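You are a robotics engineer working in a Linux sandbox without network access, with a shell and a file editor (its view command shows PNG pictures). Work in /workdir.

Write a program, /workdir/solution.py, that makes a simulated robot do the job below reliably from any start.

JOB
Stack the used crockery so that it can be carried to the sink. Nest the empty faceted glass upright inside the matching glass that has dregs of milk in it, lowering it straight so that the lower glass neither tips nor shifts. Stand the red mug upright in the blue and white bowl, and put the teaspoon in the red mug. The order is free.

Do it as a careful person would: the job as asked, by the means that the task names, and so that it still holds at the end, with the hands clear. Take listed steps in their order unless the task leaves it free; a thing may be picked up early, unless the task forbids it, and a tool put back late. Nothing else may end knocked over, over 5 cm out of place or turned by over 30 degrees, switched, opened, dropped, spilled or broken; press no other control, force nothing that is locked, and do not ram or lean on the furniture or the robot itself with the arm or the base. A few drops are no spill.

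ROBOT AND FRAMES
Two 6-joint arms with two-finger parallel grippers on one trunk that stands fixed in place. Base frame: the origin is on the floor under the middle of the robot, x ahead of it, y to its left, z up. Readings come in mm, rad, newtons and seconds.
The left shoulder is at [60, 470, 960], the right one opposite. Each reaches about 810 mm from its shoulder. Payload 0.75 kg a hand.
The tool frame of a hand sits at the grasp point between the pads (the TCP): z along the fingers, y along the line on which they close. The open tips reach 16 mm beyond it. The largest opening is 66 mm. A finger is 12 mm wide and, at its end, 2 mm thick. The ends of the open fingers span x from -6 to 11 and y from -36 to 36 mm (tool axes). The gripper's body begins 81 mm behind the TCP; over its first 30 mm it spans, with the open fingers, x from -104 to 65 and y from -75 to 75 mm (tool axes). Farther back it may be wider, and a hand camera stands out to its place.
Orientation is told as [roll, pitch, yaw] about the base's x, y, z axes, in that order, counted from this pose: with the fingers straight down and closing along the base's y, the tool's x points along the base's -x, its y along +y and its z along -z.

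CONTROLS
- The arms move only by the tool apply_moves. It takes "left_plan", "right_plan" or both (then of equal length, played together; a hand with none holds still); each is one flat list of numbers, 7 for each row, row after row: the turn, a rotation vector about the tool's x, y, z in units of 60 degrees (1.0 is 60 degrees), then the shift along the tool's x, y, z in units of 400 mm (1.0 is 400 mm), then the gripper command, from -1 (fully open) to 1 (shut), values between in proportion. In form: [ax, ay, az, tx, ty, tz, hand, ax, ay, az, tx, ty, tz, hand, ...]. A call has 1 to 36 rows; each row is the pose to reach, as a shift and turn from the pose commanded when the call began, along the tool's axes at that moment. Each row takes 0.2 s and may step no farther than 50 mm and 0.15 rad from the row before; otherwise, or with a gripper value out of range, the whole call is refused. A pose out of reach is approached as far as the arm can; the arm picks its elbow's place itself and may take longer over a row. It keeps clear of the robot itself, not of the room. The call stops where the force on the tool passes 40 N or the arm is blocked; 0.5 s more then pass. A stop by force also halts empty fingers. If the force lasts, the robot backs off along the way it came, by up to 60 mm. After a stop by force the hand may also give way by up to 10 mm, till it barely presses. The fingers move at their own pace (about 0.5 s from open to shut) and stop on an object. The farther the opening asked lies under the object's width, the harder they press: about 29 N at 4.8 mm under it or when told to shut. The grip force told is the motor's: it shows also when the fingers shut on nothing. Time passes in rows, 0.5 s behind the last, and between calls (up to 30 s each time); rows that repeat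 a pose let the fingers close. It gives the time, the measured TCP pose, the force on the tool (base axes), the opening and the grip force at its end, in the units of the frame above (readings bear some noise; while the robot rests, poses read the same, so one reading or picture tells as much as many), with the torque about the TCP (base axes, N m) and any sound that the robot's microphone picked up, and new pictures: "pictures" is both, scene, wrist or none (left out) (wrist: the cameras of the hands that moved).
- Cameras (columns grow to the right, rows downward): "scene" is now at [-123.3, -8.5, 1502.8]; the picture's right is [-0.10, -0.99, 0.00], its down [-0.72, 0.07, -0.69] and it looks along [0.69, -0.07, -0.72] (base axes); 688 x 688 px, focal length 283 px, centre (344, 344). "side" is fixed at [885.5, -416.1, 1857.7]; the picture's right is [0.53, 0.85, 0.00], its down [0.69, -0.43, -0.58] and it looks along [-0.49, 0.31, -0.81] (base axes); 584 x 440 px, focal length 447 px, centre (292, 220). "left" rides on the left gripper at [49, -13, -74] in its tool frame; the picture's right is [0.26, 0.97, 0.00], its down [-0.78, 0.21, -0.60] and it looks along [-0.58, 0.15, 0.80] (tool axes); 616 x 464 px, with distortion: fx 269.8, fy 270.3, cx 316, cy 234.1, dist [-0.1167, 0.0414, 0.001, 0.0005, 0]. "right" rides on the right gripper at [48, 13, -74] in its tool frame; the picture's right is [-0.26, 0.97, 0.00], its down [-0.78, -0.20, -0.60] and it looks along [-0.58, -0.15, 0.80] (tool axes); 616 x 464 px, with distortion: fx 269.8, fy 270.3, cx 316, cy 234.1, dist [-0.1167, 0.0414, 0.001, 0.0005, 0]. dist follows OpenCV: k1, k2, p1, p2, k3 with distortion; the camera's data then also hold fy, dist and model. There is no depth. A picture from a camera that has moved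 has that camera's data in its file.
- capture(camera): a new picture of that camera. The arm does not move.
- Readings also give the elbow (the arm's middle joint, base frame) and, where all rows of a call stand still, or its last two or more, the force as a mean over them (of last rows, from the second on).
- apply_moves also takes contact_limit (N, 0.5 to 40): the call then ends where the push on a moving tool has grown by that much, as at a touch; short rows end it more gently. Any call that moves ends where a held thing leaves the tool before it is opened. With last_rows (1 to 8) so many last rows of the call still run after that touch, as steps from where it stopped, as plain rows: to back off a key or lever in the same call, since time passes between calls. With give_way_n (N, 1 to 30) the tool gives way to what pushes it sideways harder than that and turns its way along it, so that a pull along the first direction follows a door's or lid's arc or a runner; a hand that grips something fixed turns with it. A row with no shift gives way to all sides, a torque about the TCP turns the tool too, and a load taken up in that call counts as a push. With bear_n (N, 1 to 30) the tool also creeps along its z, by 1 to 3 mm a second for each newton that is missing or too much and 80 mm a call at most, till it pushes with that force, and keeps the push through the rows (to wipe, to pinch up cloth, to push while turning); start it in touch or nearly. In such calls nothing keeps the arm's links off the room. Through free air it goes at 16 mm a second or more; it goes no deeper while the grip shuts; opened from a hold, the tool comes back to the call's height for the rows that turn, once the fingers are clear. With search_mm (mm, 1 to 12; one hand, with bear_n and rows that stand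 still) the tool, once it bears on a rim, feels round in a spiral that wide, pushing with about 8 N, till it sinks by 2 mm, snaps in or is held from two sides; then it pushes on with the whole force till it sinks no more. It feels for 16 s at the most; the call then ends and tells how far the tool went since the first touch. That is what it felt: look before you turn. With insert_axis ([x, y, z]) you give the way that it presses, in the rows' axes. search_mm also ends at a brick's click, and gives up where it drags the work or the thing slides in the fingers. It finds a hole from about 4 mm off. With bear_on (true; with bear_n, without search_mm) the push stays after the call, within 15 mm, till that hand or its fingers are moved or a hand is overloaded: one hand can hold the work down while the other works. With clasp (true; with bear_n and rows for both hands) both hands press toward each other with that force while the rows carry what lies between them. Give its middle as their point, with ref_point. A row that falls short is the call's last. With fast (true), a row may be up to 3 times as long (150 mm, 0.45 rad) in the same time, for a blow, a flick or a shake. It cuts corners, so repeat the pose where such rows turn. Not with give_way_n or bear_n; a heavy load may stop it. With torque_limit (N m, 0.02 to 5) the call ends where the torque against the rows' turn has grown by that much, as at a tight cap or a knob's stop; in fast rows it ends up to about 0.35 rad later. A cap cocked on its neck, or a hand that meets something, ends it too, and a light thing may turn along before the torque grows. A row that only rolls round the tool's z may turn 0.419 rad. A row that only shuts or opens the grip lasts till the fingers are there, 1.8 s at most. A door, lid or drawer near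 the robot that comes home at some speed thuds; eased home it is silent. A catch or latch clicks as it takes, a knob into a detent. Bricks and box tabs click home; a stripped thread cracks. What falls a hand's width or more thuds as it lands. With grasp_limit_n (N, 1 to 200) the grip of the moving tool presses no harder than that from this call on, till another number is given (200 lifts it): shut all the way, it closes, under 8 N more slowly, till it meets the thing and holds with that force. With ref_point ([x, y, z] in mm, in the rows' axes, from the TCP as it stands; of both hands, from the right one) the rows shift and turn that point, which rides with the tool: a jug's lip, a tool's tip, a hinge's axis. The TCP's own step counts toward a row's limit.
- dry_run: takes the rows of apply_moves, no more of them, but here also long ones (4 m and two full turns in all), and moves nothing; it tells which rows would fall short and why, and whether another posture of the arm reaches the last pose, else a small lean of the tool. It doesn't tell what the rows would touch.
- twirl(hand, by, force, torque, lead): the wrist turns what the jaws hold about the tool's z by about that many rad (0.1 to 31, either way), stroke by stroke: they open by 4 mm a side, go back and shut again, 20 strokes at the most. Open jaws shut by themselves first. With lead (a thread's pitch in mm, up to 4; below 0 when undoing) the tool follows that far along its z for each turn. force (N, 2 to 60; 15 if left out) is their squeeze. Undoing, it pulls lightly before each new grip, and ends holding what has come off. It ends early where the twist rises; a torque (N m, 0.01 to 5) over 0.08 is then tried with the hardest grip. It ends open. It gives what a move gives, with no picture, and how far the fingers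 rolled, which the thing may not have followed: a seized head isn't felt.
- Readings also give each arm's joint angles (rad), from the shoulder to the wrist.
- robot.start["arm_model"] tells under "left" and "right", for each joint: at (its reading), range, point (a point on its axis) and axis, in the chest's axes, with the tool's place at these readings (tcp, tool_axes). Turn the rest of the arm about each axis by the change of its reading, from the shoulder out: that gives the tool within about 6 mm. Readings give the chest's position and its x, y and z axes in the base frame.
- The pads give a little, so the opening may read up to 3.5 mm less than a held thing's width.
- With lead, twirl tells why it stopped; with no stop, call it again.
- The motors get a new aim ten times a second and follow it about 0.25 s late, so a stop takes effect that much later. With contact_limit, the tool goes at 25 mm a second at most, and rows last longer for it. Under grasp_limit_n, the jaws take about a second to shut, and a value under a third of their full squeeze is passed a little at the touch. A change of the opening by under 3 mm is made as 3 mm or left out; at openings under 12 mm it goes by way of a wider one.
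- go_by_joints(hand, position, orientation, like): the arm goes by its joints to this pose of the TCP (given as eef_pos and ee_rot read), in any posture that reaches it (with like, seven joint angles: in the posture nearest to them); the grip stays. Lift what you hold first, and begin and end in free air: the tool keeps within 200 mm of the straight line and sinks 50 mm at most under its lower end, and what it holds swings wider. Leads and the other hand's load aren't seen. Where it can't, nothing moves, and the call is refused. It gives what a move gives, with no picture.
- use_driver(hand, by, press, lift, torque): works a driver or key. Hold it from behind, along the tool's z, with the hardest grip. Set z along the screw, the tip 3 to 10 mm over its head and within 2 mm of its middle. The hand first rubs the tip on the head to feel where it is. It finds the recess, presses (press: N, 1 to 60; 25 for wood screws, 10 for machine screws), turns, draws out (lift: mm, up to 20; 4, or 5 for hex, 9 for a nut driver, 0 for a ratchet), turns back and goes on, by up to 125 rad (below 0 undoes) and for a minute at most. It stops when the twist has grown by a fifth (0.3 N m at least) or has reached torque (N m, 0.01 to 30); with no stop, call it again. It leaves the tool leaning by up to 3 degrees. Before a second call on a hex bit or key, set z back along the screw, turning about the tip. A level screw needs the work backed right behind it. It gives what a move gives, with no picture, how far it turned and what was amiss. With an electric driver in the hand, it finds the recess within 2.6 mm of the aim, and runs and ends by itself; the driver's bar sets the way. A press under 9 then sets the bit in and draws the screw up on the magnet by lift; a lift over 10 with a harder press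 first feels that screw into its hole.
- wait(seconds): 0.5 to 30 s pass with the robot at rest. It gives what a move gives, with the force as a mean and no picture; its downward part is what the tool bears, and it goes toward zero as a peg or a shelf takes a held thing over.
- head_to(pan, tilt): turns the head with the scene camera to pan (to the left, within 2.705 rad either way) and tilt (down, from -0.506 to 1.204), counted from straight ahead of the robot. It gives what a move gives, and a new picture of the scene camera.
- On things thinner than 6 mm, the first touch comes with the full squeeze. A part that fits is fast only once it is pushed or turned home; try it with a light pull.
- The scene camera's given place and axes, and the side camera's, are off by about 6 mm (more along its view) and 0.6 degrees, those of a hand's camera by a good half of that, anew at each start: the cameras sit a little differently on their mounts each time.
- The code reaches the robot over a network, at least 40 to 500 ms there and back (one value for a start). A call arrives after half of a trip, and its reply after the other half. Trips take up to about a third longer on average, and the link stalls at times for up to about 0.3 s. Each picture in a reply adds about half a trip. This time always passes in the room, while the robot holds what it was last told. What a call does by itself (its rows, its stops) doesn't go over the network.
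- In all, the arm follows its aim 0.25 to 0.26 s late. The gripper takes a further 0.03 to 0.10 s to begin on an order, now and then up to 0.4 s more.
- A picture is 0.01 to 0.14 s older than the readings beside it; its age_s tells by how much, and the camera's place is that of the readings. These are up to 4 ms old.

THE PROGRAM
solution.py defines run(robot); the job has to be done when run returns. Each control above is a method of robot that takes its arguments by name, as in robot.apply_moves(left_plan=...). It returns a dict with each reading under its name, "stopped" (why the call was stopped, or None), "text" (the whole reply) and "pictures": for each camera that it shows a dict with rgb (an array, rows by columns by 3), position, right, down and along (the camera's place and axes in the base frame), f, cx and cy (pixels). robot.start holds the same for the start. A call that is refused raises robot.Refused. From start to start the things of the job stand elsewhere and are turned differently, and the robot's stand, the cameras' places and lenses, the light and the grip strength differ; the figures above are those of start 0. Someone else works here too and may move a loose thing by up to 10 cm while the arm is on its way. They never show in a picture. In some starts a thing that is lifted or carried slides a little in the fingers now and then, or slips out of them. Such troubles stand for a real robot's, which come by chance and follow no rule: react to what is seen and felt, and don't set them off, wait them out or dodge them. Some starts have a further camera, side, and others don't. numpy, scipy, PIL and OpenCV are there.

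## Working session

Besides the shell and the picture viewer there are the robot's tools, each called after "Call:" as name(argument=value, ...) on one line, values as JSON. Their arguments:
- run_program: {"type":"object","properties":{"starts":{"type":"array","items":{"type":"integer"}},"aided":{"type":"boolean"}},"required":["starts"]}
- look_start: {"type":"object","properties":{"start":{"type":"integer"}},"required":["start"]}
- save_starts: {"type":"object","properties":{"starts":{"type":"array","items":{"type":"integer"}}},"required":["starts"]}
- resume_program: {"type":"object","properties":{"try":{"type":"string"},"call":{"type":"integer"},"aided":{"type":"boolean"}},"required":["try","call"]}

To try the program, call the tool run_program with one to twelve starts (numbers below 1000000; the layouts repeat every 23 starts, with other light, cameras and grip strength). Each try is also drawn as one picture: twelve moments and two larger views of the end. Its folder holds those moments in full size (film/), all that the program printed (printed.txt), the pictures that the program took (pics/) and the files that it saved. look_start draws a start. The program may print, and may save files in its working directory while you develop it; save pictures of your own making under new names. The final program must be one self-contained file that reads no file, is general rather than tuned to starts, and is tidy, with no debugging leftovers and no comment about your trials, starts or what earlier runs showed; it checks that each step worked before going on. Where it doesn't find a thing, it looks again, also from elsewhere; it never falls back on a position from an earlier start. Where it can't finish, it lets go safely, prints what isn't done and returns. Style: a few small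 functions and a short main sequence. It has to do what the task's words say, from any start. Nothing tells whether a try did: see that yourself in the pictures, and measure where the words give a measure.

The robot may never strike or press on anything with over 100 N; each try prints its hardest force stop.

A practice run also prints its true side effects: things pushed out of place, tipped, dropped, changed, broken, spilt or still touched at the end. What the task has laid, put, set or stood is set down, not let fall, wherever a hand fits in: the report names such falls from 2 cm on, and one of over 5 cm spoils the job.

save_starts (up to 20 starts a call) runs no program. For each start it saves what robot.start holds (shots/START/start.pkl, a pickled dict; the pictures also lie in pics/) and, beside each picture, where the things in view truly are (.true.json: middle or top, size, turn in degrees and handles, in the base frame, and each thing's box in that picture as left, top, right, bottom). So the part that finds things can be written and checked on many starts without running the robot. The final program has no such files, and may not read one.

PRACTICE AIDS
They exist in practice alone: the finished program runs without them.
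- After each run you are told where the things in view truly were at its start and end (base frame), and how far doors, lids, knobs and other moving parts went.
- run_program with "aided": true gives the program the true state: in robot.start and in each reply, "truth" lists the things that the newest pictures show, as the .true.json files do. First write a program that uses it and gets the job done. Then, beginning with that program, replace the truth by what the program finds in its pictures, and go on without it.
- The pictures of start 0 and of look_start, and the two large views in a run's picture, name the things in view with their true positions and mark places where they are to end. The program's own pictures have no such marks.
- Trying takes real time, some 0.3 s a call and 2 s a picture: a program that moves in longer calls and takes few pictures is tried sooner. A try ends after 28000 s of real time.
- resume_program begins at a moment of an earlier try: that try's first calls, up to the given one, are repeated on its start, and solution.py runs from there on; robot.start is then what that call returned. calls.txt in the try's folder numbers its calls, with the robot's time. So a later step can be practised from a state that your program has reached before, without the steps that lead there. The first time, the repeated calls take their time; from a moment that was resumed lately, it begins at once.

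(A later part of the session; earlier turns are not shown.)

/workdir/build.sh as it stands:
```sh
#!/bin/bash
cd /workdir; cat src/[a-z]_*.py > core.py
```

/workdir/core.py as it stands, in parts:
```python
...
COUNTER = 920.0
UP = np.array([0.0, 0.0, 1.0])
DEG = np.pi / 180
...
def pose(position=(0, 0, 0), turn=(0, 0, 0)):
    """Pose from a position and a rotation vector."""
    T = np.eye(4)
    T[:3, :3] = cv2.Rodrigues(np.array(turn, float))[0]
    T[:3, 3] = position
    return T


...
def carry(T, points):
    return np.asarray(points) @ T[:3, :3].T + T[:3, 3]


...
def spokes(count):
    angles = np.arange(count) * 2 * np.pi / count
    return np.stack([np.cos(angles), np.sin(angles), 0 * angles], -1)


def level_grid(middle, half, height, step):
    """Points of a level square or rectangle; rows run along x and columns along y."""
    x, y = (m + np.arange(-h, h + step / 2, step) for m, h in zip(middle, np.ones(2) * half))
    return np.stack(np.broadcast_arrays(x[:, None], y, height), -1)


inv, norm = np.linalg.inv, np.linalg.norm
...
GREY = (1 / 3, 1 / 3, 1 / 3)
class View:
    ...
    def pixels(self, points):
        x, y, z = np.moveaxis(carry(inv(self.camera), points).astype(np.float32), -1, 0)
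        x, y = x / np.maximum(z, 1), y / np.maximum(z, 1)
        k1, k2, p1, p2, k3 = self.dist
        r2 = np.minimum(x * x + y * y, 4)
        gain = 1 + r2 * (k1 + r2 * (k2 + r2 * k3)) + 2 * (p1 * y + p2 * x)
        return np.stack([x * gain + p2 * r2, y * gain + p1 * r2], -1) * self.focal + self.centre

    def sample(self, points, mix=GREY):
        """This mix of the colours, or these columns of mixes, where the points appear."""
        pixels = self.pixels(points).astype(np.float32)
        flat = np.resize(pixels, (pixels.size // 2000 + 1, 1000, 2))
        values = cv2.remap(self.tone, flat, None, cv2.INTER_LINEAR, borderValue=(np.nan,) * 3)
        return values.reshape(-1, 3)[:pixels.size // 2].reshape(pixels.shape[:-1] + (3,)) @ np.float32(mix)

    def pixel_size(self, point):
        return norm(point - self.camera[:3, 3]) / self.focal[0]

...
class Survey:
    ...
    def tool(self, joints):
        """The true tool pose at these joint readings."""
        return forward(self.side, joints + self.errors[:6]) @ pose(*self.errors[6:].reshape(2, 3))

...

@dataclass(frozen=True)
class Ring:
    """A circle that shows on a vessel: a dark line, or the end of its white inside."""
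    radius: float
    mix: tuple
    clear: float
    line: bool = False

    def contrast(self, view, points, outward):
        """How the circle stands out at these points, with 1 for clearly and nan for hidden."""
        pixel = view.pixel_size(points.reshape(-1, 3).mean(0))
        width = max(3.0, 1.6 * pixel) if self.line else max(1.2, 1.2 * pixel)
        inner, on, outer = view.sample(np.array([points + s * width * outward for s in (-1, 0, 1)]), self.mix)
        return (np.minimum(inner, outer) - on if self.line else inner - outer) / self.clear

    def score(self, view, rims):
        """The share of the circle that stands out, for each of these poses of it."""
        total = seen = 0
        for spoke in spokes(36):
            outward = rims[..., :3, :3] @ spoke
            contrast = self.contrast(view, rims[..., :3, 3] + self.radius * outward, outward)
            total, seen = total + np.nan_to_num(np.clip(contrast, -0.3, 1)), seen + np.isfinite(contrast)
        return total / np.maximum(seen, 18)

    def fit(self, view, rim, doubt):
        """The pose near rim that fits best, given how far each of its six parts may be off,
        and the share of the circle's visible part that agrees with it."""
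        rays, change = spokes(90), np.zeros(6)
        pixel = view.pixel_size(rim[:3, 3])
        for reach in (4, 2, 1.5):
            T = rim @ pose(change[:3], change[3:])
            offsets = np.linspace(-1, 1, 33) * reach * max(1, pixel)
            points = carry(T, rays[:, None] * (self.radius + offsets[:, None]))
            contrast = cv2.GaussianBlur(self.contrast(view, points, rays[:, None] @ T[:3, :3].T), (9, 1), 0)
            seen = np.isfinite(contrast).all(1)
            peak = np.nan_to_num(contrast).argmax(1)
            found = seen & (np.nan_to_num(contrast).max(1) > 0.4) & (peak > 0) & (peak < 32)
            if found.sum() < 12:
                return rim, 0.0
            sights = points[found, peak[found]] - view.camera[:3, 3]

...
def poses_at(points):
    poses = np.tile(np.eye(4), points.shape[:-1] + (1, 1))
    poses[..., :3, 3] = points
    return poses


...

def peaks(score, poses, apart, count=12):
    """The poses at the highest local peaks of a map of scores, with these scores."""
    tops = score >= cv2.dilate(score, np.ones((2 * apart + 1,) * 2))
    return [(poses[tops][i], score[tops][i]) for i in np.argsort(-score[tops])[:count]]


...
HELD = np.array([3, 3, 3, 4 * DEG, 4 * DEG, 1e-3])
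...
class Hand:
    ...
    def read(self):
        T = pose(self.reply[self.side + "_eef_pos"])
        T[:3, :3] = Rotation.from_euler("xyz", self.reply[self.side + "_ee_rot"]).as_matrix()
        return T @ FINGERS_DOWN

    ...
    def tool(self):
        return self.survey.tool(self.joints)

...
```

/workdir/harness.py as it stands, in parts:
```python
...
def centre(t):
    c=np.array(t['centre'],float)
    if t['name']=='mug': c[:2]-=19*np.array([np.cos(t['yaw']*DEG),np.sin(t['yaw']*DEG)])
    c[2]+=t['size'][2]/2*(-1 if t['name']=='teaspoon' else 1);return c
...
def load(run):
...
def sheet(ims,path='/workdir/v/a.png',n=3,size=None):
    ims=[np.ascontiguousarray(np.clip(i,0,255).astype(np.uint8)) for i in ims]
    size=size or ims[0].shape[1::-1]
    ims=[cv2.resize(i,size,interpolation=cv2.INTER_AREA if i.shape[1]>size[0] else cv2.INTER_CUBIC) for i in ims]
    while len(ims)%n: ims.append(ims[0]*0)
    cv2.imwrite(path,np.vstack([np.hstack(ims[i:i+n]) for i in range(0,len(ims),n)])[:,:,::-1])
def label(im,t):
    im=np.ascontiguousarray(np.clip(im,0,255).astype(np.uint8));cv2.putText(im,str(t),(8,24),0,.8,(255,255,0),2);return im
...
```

View /workdir/v/a.png

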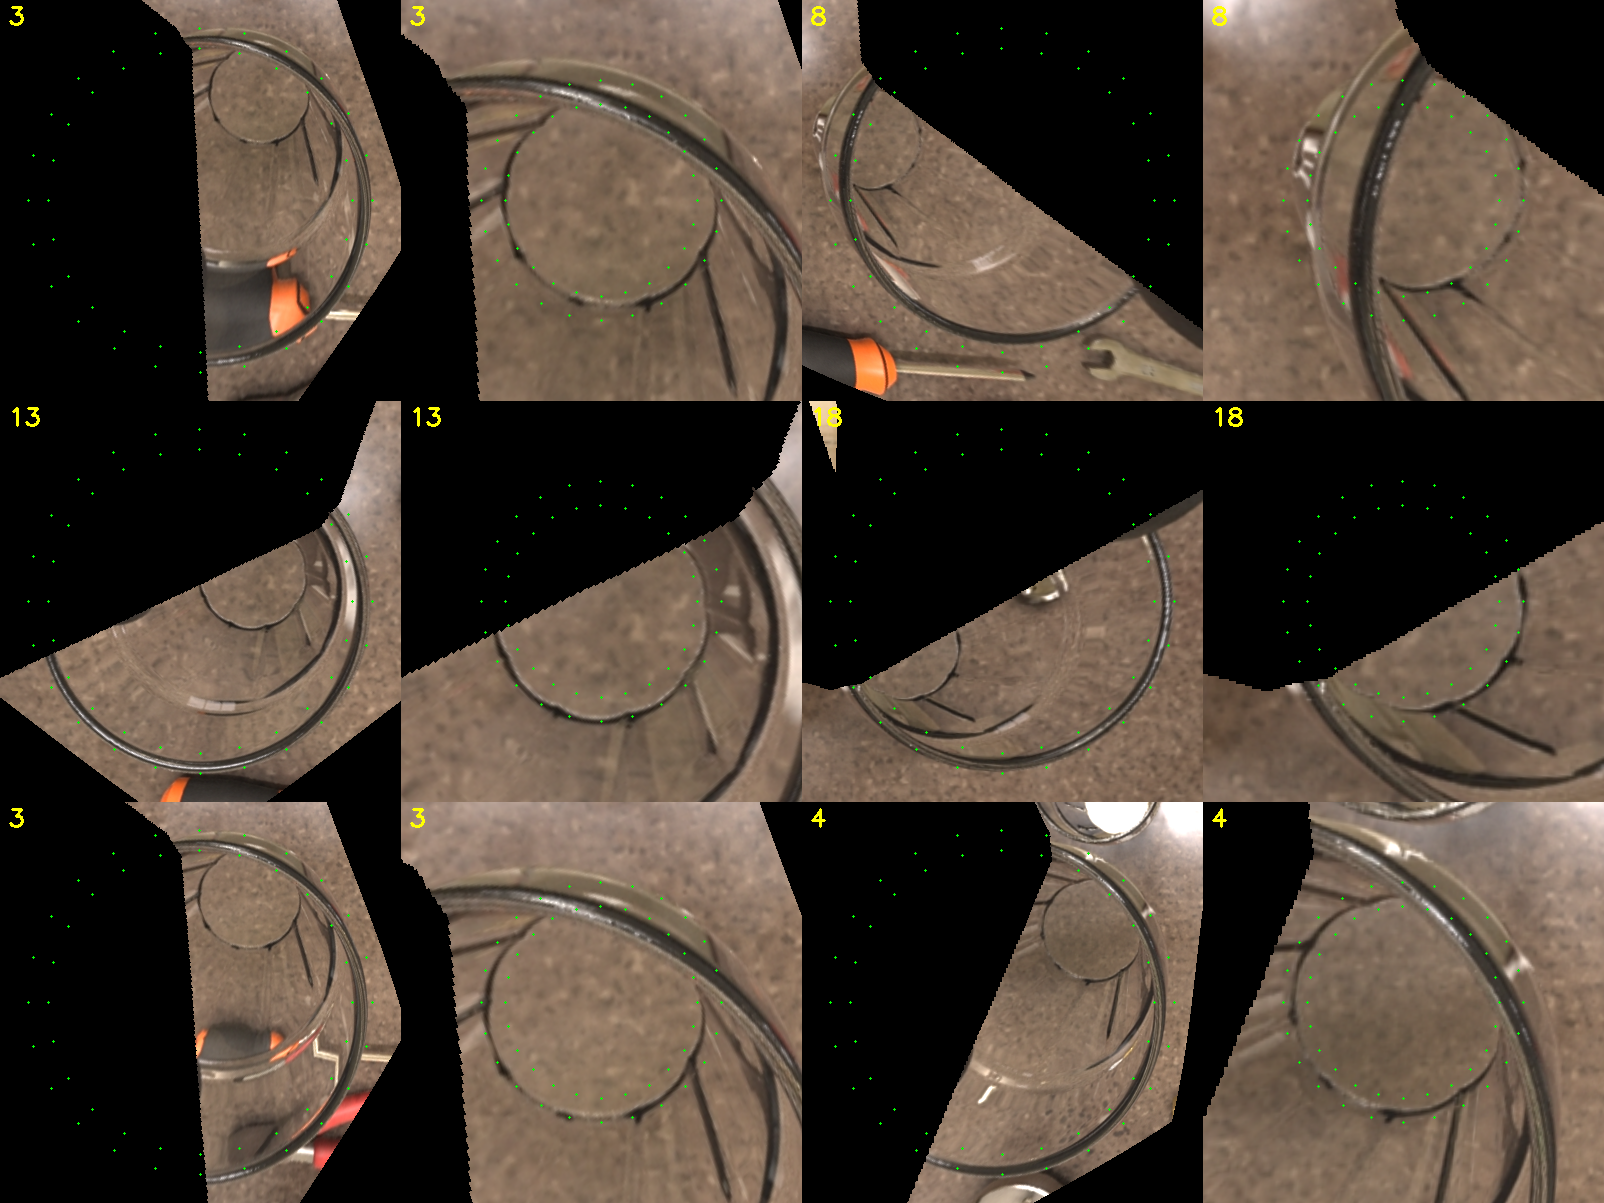

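```bash
cd /workdir && cat > t20.py <<'E'
from harness import *
from core import *
import dataclasses
np.set_printoptions(precision=2)
S=[];H=[]
for f in ('007','008'):
    D=pickle.load(open(f'/workdir/v/{f}_start2.pkl','rb'))
    for k,v in sorted(D.items()):
        v.truth=v.reply.get('truth',[]);v.k=f'{f}.{k}'
        S.append(v)
V=load('009')
S+=[V[k] for k in range(len(V))]
cases=[]
for v in S:
    for t in v.truth:
        if t['name']=='faceted glass' and abs(t['centre'][2]-965)<0.6 and t['tilt']==0:
            c=centre(t)
            if norm(c-v.camera[:3,3])<330 and np.isfinite(v.sample(c+spokes(36)*46)).mean()>0.8 and (v.gap>20 or norm(c-v.tool[:3,3])>170):
                cases.append((v,c))
print(len(cases))
def mk(kind,R):
    class Rg(Ring):
        def contrast(s,view,points,outward):
            pixel=view.pixel_size(points.reshape(-1,3).mean(0))
            if kind=='line': return Ring.contrast(s,view,points,outward)
            w=max(1.0,0.55*pixel)
            inner,a,b,c,outer=view.sample(np.array([points+k*w*outward for k in (-3,-1,0,1,3)]),s.mix)
            on=np.array([a,b,c])
            if kind=='box': return (np.minimum(inner,outer)-on.mean(0))/0.15
            if kind=='abs': return np.maximum(np.minimum(inner,outer)-on,on-np.maximum(inner,outer)).mean(0)/0.15
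            if kind=='abs0': return np.maximum(np.maximum(np.minimum(inner,outer)-on,on-np.maximum(inner,outer)),0).mean(0)/0.15
            if kind=='dark0': return np.maximum(np.minimum(inner,outer)-on,0).mean(0)/0.15
    return Rg(R,GREY,0.2,line=True)
if __name__=='__main__':
  for kind in ('line','box','abs','abs0','dark0'):
    for R in (39.8,40.4):
        out=[]
        ring=mk(kind,R)
        for v,c in cases:
            rims=poses_at(level_grid(c,12,c[2],1))
            T,sc=peaks(ring.score(v,rims),rims,1)[0]
            T,a=ring.fit(v,T,np.array([5,5,6,1e-3,1e-3,1e-3]))
            T2,a2=ring.fit(v,pose(np.r_[T[:2,3],c[2]]),np.array([5,5,.01,1e-3,1e-3,1e-3]))
            out.append([*(T[:3,3]-c),a,sc,a2,*(T2[:2,3]-c[:2])])
        out=np.array(out)
        print(kind,R,'mean',out.mean(0),'sd',out.std(0),'min',out.min(0)[3:6])
E
python t20.py
```

```text
24
line 39.8 mean [-3.09 -0.65 -0.34  0.77  0.61  0.65 -3.13 -0.38] sd [2.45 1.36 2.92 0.1  0.11 0.11 2.15 1.33] min [0.59 0.33 0.36]
line 40.4 mean [-2.8  -0.3  -1.73  0.75  0.65  0.63 -3.09 -0.19] sd [2.65 1.19 2.67 0.12 0.13 0.16 2.84 1.17] min [0.47 0.32 0.32]
box 39.8 mean [-3.26 -0.66  0.13  0.76  0.67  0.67 -2.98 -0.29] sd [2.38 1.26 2.96 0.11 0.14 0.13 2.28 1.02] min [0.51 0.3  0.35]
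box 40.4 mean [-2.85 -0.26 -1.35  0.76  0.66  0.65 -2.77 -0.2 ] sd [2.4  0.99 2.55 0.11 0.11 0.14 2.44 1.13] min [0.49 0.34 0.39]
abs 39.8 mean [-2.89 -0.82 -0.63  0.76  0.81  0.67 -2.53 -0.57] sd [2.61 1.13 3.22 0.08 0.1  0.12 2.44 1.24] min [0.56 0.62 0.44]
abs 40.4 mean [-2.45 -0.56 -2.32  0.76  0.78  0.64 -2.5  -0.73] sd [2.59 1.24 2.79 0.1  0.07 0.15 2.62 1.43] min [0.53 0.62 0.33]
abs0 39.8 mean [-2.85 -0.87 -0.5   0.76  0.86  0.68 -2.55 -0.55] sd [2.57 1.07 3.19 0.08 0.07 0.12 2.42 1.27] min [0.56 0.72 0.42]
abs0 40.4 mean [-2.46 -0.55 -2.29  0.76  0.84  0.66 -2.64 -0.63] sd [2.55 1.21 2.76 0.1  0.06 0.13 2.54 1.46] min [0.58 0.7  0.39]
dark0 39.8 mean [-3.16 -0.68 -0.09  0.78  0.8   0.7  -2.94 -0.3 ] sd [2.52 1.35 3.28 0.1  0.09 0.15 2.33 1.01] min [0.51 0.55 0.35]
dark0 40.4 mean [-2.7  -0.38 -1.56  0.79  0.79  0.68 -2.64 -0.34] sd [2.45 0.97 2.75 0.12 0.07 0.15 2.43 1.02] min [0.55 0.57 0.4 ]
```

```bash
cd /workdir && python - <<'E'
import re
p='src/c_find.py';s=open(p).read()
a=s.index('@dataclass(frozen=True)');b=s.index('def peaks(')
new='''@dataclass(frozen=True)
class Ring:
    """A circle that shows on a vessel, so deep under the rim: a dark line of some width, or
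    else the end of something white."""
    radius: float
    mix: tuple
    clear: float
    line: float = 0.0
    depth: float = 0.0

    def contrast(self, view, rims, rays, offsets=0.0):
        """How the circle stands out along these rays, with 1 for clearly and nan for hidden."""
        outward = (rims[..., :3, :3] @ rays[..., None])[..., 0]
        points = rims[..., :3, 3] - self.depth * rims[..., :3, 2] + (self.radius + offsets) * outward
        width = max(self.line or 1.2, (1.6 if self.line else 1.2) * view.pixel_size(points.reshape(-1, 3).mean(0)))
        inner, on, outer = view.sample(np.array([points + s * width * outward for s in (-1, 0, 1)]), self.mix)
        return (np.minimum(inner, outer) - on if self.line else inner - outer) / self.clear

    def score(self, view, rims):
        """The share of the circle that stands out, for each of these poses of the rim."""
        total = seen = 0
        for spoke in spokes(36):
            contrast = self.contrast(view, rims, spoke)
            total, seen = total + np.nan_to_num(np.clip(contrast, -0.3, 1)), seen + np.isfinite(contrast)
        return total / np.maximum(seen, 18)

    def trace(self, view, rim, reach):
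        """Spots within reach of the circle at which it stands out, and how many were looked for."""
        rays, offsets = spokes(90), np.linspace(-reach, reach, 33)
        contrast = cv2.GaussianBlur(self.contrast(view, rim, rays[:, None], offsets[:, None]), (9, 1), 0)
        seen, peak = np.isfinite(contrast).all(1), np.nan_to_num(contrast).argmax(1)
        found = seen & (np.nan_to_num(contrast).max(1) > 0.4) & (peak > 0) & (peak < 32)
        return carry(rim, rays * (self.radius + offsets[peak, None]) - UP * self.depth)[found], seen.sum()

    def misses(self, view, rim, spots):
        """By how much the lines of sight to these spots miss the circle."""
        back = pose(UP * self.depth) @ inv(rim)
        eye = carry(back, view.camera[:3, 3])
        lines = carry(back, spots) - eye
        return norm(eye - lines * eye[2] / lines[:, 2:], axis=1) - self.radius


def fit_rim(view, rings, rim, doubt):
    """The pose near rim at which the rings fit best, given how far each of its six parts may
    be off, and the share of the first ring's visible part that agrees with it."""
    noise, share = max(1.0, view.pixel_size(rim[:3, 3])), np.zeros(6)

    def moved(share):
        return rim @ pose(*(share * doubt).reshape(2, 3))

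    for reach in (4, 2.5, 2):
        traces = [ring.trace(view, moved(share), reach * noise) for ring in rings]

        def misfit(share):
            return np.concatenate([ring.misses(view, moved(share), spots) / noise
                                   for ring, (spots, _) in zip(rings, traces)] + [2 * share])

        share = least_squares(misfit, share, loss="soft_l1").x
    spots, looked_for = traces[0]
    return moved(share), (abs(rings[0].misses(view, moved(share), spots)) < 1.5 * noise).sum() / max(looked_for, 30)


def poses_at(points):
    poses = np.tile(np.eye(4), points.shape[:-1] + (1, 1))
    poses[..., :3, 3] = points
    return poses


GLASS_RIM = Ring(40.2, GREY, 0.2, line=3.0)
GLASS_FLOOR = Ring(27.0, GREY, 0.15, line=2.0, depth=80)
MILK = Ring(27.0, GREY, 0.5)
MUG_RIM = Ring(37.3, (0, 0.5, 0.5), 0.5)
BOWL_RIM = Ring(73.0, (1, 0, 0), 0.5)
RED, BLUE = (1.7, -0.85, -0.85), (-10, 0, 10)
MILK_LEVEL = COUNTER + 17


'''
open(p,'w').write(s[:a]+new+s[b:])
E
./build.sh; cat > t21.py <<'E'
from harness import *
from core import *
np.set_printoptions(precision=1)
S=[]
for f in ('007','008'):
    D=pickle.load(open(f'/workdir/v/{f}_start2.pkl','rb'))
    for k,v in sorted(D.items()):
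        v.truth=v.reply.get('truth',[]);v.k=f'{f}.{k}'
        S.append(v)
V=load('009')
S+=[V[k] for k in range(len(V))]
def search(view,rings,near):
    rng=np.random.default_rng(0)
    for spread in (2,0.6):
        ch=rng.normal(size=(3000,6))*HELD*np.linspace(0,spread,3000)[:,None]
        rims=poses_at(ch[:,:3]);rims[:,:3,:3]=Rotation.from_rotvec(ch[:,3:]).as_matrix()
        near=near@rims[sum(r.score(view,near@rims) for r in rings).argmax()]
    return near
ims=[]
for v in S:
    gl=[t for t in v.truth if t['name']=='faceted glass' and norm(centre(t)-v.tool[:3,3])<70]
    if v.gap<7 and gl:
        t=gl[0];c=centre(t);line=f'{v.k} true {t["tilt"]}'
        for rings in ([GLASS_RIM],[GLASS_RIM,GLASS_FLOOR]):
            T,a=fit_rim(v,rings,search(v,rings,pose(c)),HELD)
            h=inv(v.tool)@T
            line+=f' | a {a:.2f} err {carry(T,-UP*45)-t["centre"]} tilt {np.arccos(T[2,2])/DEG:.1f} hold {h[:3,3]} {h[:2,2]/DEG} floor {GLASS_FLOOR.score(v,T):.2f}'
        print(line)
        im=np.clip(v.rgb*1.3,0,255).astype(np.uint8)
        for u in v.pixels(carry(T,np.r_[spokes(40)*40.2,spokes(24)*27-UP*80])): cv2.circle(im,tuple(np.clip(u+.5,-99,999).astype(int)),2,(0,255,0),-1)
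        ims.append(label(im[:300,60:],v.k))
sheet(ims,n=5,size=(400,216))
E
python t21.py
```

```text
007.2 true 1 | a 0.96 err [-2.6 -5.   1.5] tilt 6.9 hold [ 1.8 39.2 -3.6] [6.8 1.7] floor -0.07 | a 0.82 err [-5.8 -0.2 -0. ] tilt 2.4 hold [ 1.7 38.1 -2.4] [-0.7 -0. ] floor 0.49
007.3 true 1 | a 0.91 err [-3.1 -0.4 -2.2] tilt 3.2 hold [ 1.4 39.1 -0.2] [ 1.2 -2. ] floor 0.06 | a 0.70 err [-2.  -0.9 -3. ] tilt 2.4 hold [-2.1 43.2  0.7] [-1.9  2.5] floor 0.50
007.7 true 1 | a 0.98 err [-3.6  3.5 -1.5] tilt 5.7 hold [  4.4 -39.9   0.9] [4.6 2.4] floor -0.06 | a 0.95 err [-8.6  2.3  2.8] tilt 6.9 hold [  4.8 -38.2  -3.3] [ 7.6 -1.4] floor 0.05
007.8 true 1 | a 0.95 err [-6.7  1.3  0.7] tilt 5.0 hold [  4.7 -38.2  -2.2] [5.  0.5] floor 0.00 | a 0.95 err [-7.3  1.8  0.9] tilt 6.1 hold [  4.9 -38.7  -2.3] [ 6.3 -0.5] floor 0.00
007.12 true 2 | a 1.00 err [-4.9 -2.9 -3.5] tilt 4.9 hold [ 7.2 41.   1.4] [28.8 -0.1] floor -0.06 | a 1.00 err [-4.5 -0.2 -2.1] tilt 2.2 hold [ 5.5 39.9 -1.1] [23.1  0.2] floor 0.80
007.13 true 2 | a 0.98 err [-5.2 -3.3 -3.3] tilt 5.7 hold [ 7.1 40.8  1. ] [28.6 -0.4] floor -0.04 | a 0.94 err [-4.9 -0.5 -1.6] tilt 1.9 hold [ 5.5 39.6 -1.8] [22.9 -0.2] floor 0.79
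007.17 true 3 | a 0.93 err [-3.4 -0.9  0.4] tilt 7.5 hold [  4.2 -35.8  -5. ] [19.8  3.7] floor -0.12 | a 0.80 err [-5.2 -1.1  0.3] tilt 4.2 hold [  5.  -37.3  -4.8] [22.7  1.9] floor 0.58
007.18 true 3 | a 0.80 err [-6.1  7.4 -5.8] tilt 12.0 hold [  5.2 -39.4   3.1] [24.8 10.4] floor -0.01 | a 0.86 err [-5.6  0.1 -1.1] tilt 2.8 hold [  4.9 -39.7  -3.2] [23.1  1.1] floor 0.68
007.22 true 4 | a 0.94 err [-2.7  2.7 -1.7] tilt 6.4 hold [-2.2 40.  -0.7] [-22.3  -4.2] floor 0.02 | a 0.89 err [-3.6  5.9 -3.3] tilt 8.4 hold [-2.2 41.4  1.3] [-23.4  -6.5] floor 0.14
007.23 true 4 | a 0.84 err [-2.6  0.5  0.1] tilt 4.7 hold [-1.8 39.5 -2.6] [-21.7  -2.5] floor -0.05 | a 0.85 err [-0.9  2.  -0.7] tilt 5.2 hold [-2.5 40.6 -1.3] [-20.7  -2.5] floor 0.12
007.28 true 11 | a 0.81 err [-3.4 -3.4 -4.8] tilt 2.6 hold [ 8.3 41.4  7.2] [39.7 -1.2] floor 0.01 | a 0.39 err [-0.2  3.1 -0.5] tilt 4.7 hold [14.  42.6  6.8] [36.7  2. ] floor 0.85
007.32 true 9 | a 0.75 err [-3.  -1.9 -9.5] tilt 3.9 hold [ -1.4 -43.3   5.5] [-42.5   1.5] floor -0.09 | a 0.60 err [-2.4  1.1  0.3] tilt 0.9 hold [ -8.1 -43.8  -1.8] [-39.8  -0.7] floor -0.02
007.33 true 8 | a 0.94 err [ 7.8 -0.5 -1.9] tilt 9.3 hold [ -6.5 -47.6   1.2] [-34.7   5.9] floor 0.03 | a 0.69 err [-0.1 -1.4 -4.1] tilt 5.0 hold [ -3.4 -43.8   0.6] [-37.7   3.4] floor 0.08
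008.2 true 1 | a 0.93 err [-0.   1.4  0.4] tilt 2.9 hold [ 1.7 39.  -2.4] [ 1.3 -2.3] floor 0.08 | a 0.91 err [-2.2  1.2  1.8] tilt 0.7 hold [ 1.9 38.9 -3.7] [ 0.1 -0. ] floor 0.51
008.3 true 1 | a 0.96 err [ 3.5  4.1 -2.8] tilt 8.1 hold [ 1.4 39.5  1. ] [-0.1 -7.2] floor -0.16 | a 0.93 err [-2.4  0.8  1.9] tilt 1.4 hold [ 1.9 38.5 -4.2] [-0.2 -0. ] floor 0.53
008.4 true 1 | a 0.96 err [ 0.2 -1.4  1. ] tilt 3.1 hold [ 1.8 39.3 -3.3] [ 2.1 -1.3] floor 0.00 | a 0.96 err [-1.4  0.   1.9] tilt 1.0 hold [ 1.7 38.9 -4.3] [0. 0.] floor 0.55
008.5 true 1 | a 0.98 err [ 0.1 -3.2  2.2] tilt 3.4 hold [ 1.8 39.1 -4. ] [ 2.5 -0.3] floor 0.08 | a 0.96 err [-0.7 -1.3  2.6] tilt 1.4 hold [ 1.8 38.7 -4.5] [-0.  0.] floor 0.45
008.6 true 1 | a 0.98 err [-1.3 -2.5  3.1] tilt 3.1 hold [ 1.9 38.9 -4.7] [2.4 0.6] floor 0.11 | a 0.98 err [-1.3 -0.8  2.9] tilt 1.7 hold [ 1.8 38.6 -4.6] [ 0. -0.] floor 0.46
008.7 true 3 | a 0.96 err [ 1.4 -1.5  1. ] tilt 4.1 hold [ 1.6 39.1 -2.8] [ 1.8 -2.1] floor 0.12 | a 0.96 err [-1.1 -0.3  2.8] tilt 3.0 hold [ 1.8 38.4 -4.7] [ 0.1 -0. ] floor 0.51
008.8 true 3 | a 0.96 err [ 0.5 -1.8  1.6] tilt 3.8 hold [ 1.7 39.  -3. ] [ 2.1 -1.6] floor 0.07 | a 0.98 err [-1.3 -0.4  3.1] tilt 3.3 hold [ 1.8 38.4 -4.5] [ 0.2 -0.2] floor 0.44
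008.9 true 4 | a 0.96 err [ 2.2 -0.7  1. ] tilt 7.3 hold [ 1.6 39.1 -2.1] [ 1.2 -3.2] floor 0.04 | a 0.98 err [-0.8 -0.1  2.9] tilt 4.2 hold [ 1.9 38.8 -4.3] [ 0.3 -0. ] floor 0.44
008.10 true 2 | a 0.96 err [ 1.7 -1.5  1.1] tilt 5.4 hold [ 1.8 39.3 -2. ] [ 2.6 -0.8] floor 0.02 | a 0.96 err [-0.8 -0.8  2.8] tilt 2.8 hold [ 1.9 38.9 -3.8] [1.6 1.6] floor 0.46
008.11 true 2 | a 0.98 err [ 2.1 -1.3  0.3] tilt 5.7 hold [ 2.3 39.8 -4.3] [3.9 1.1] floor 0.03 | a 0.98 err [-0.3  0.   2. ] tilt 3.1 hold [ 2.3 39.2 -6.2] [2. 3.] floor 0.32
008.12 true 2 | a 0.98 err [ 6.2 -1.7 -1.2] tilt 9.9 hold [ 2.  40.7 -0.5] [ 4.  -2.5] floor -0.04 | a 0.98 err [-0.9 -0.2  3.6] tilt 3.4 hold [ 2.5 39.1 -6.1] [2.  3.7] floor 0.32
008.13 true 5 | a 1.00 err [ 0.9 -0.7  2.1] tilt 8.0 hold [ 1.7 39.1 -5.3] [2.4 0.6] floor -0.06 | a 0.78 err [ 2.  -2.2  1.3] tilt 3.3 hold [-1.  43.4 -4.2] [0.9 5. ] floor 0.41
12 true 4 | a 0.97 err [-2.1  1.5  0.6] tilt 0.9 hold [ 4.6 37.5 -5.9] [-1.   0.3] floor -0.07 | a 1.00 err [-3.4  1.   1.3] tilt 3.4 hold [ 5.1 38.2 -6.5] [-0.3  3. ] floor 0.56
13 true 5 | a 0.97 err [ 0.3  1.2 -1. ] tilt 0.7 hold [ 4.8 38.3 -4.3] [ 0.4 -0.7] floor -0.00 | a 0.97 err [-3.1  1.1  1.8] tilt 3.4 hold [ 4.9 37.8 -7. ] [-0.5  2.8] floor 0.52
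14 true 4 | a 1.00 err [-1.5 -0.4 -0.2] tilt 2.3 hold [ 5.1 39.4 -5.9] [1.8 2.8] floor 0.09 | a 0.97 err [-1.5  1.   0.4] tilt 3.7 hold [ 5.1 39.3 -6.4] [0.2 3.6] floor 0.55
15 true 1 | a 0.97 err [ 0.1 -1.9 -0.6] tilt 3.4 hold [ 4.7 39.3 -3.3] [ 2.4 -2.5] floor 0.04 | a 1.00 err [-1.7  1.   2.1] tilt 1.4 hold [ 4.6 38.4 -6.1] [0.2 0.2] floor 0.38
16 true 5 | a 0.95 err [ 1.8 -0.3 -0.6] tilt 1.5 hold [ 4.2 37.9 -4.1] [-0.8 -4.1] floor -0.01 | a 0.89 err [-0.9  1.2  1.8] tilt 3.7 hold [ 4.5 37.7 -6.4] [-0.3 -0.3] floor 0.34
17 true 8 | a 0.97 err [ 2.6  1.  -2.6] tilt 3.8 hold [ 4.9 37.7 -3.2] [ 2.4 -7. ] floor -0.12 | a 0.47 err [-5.4  0.4 -0.1] tilt 3.5 hold [ 1.5 32.3 -5. ] [ 1.7 -4.2] floor 0.61
```

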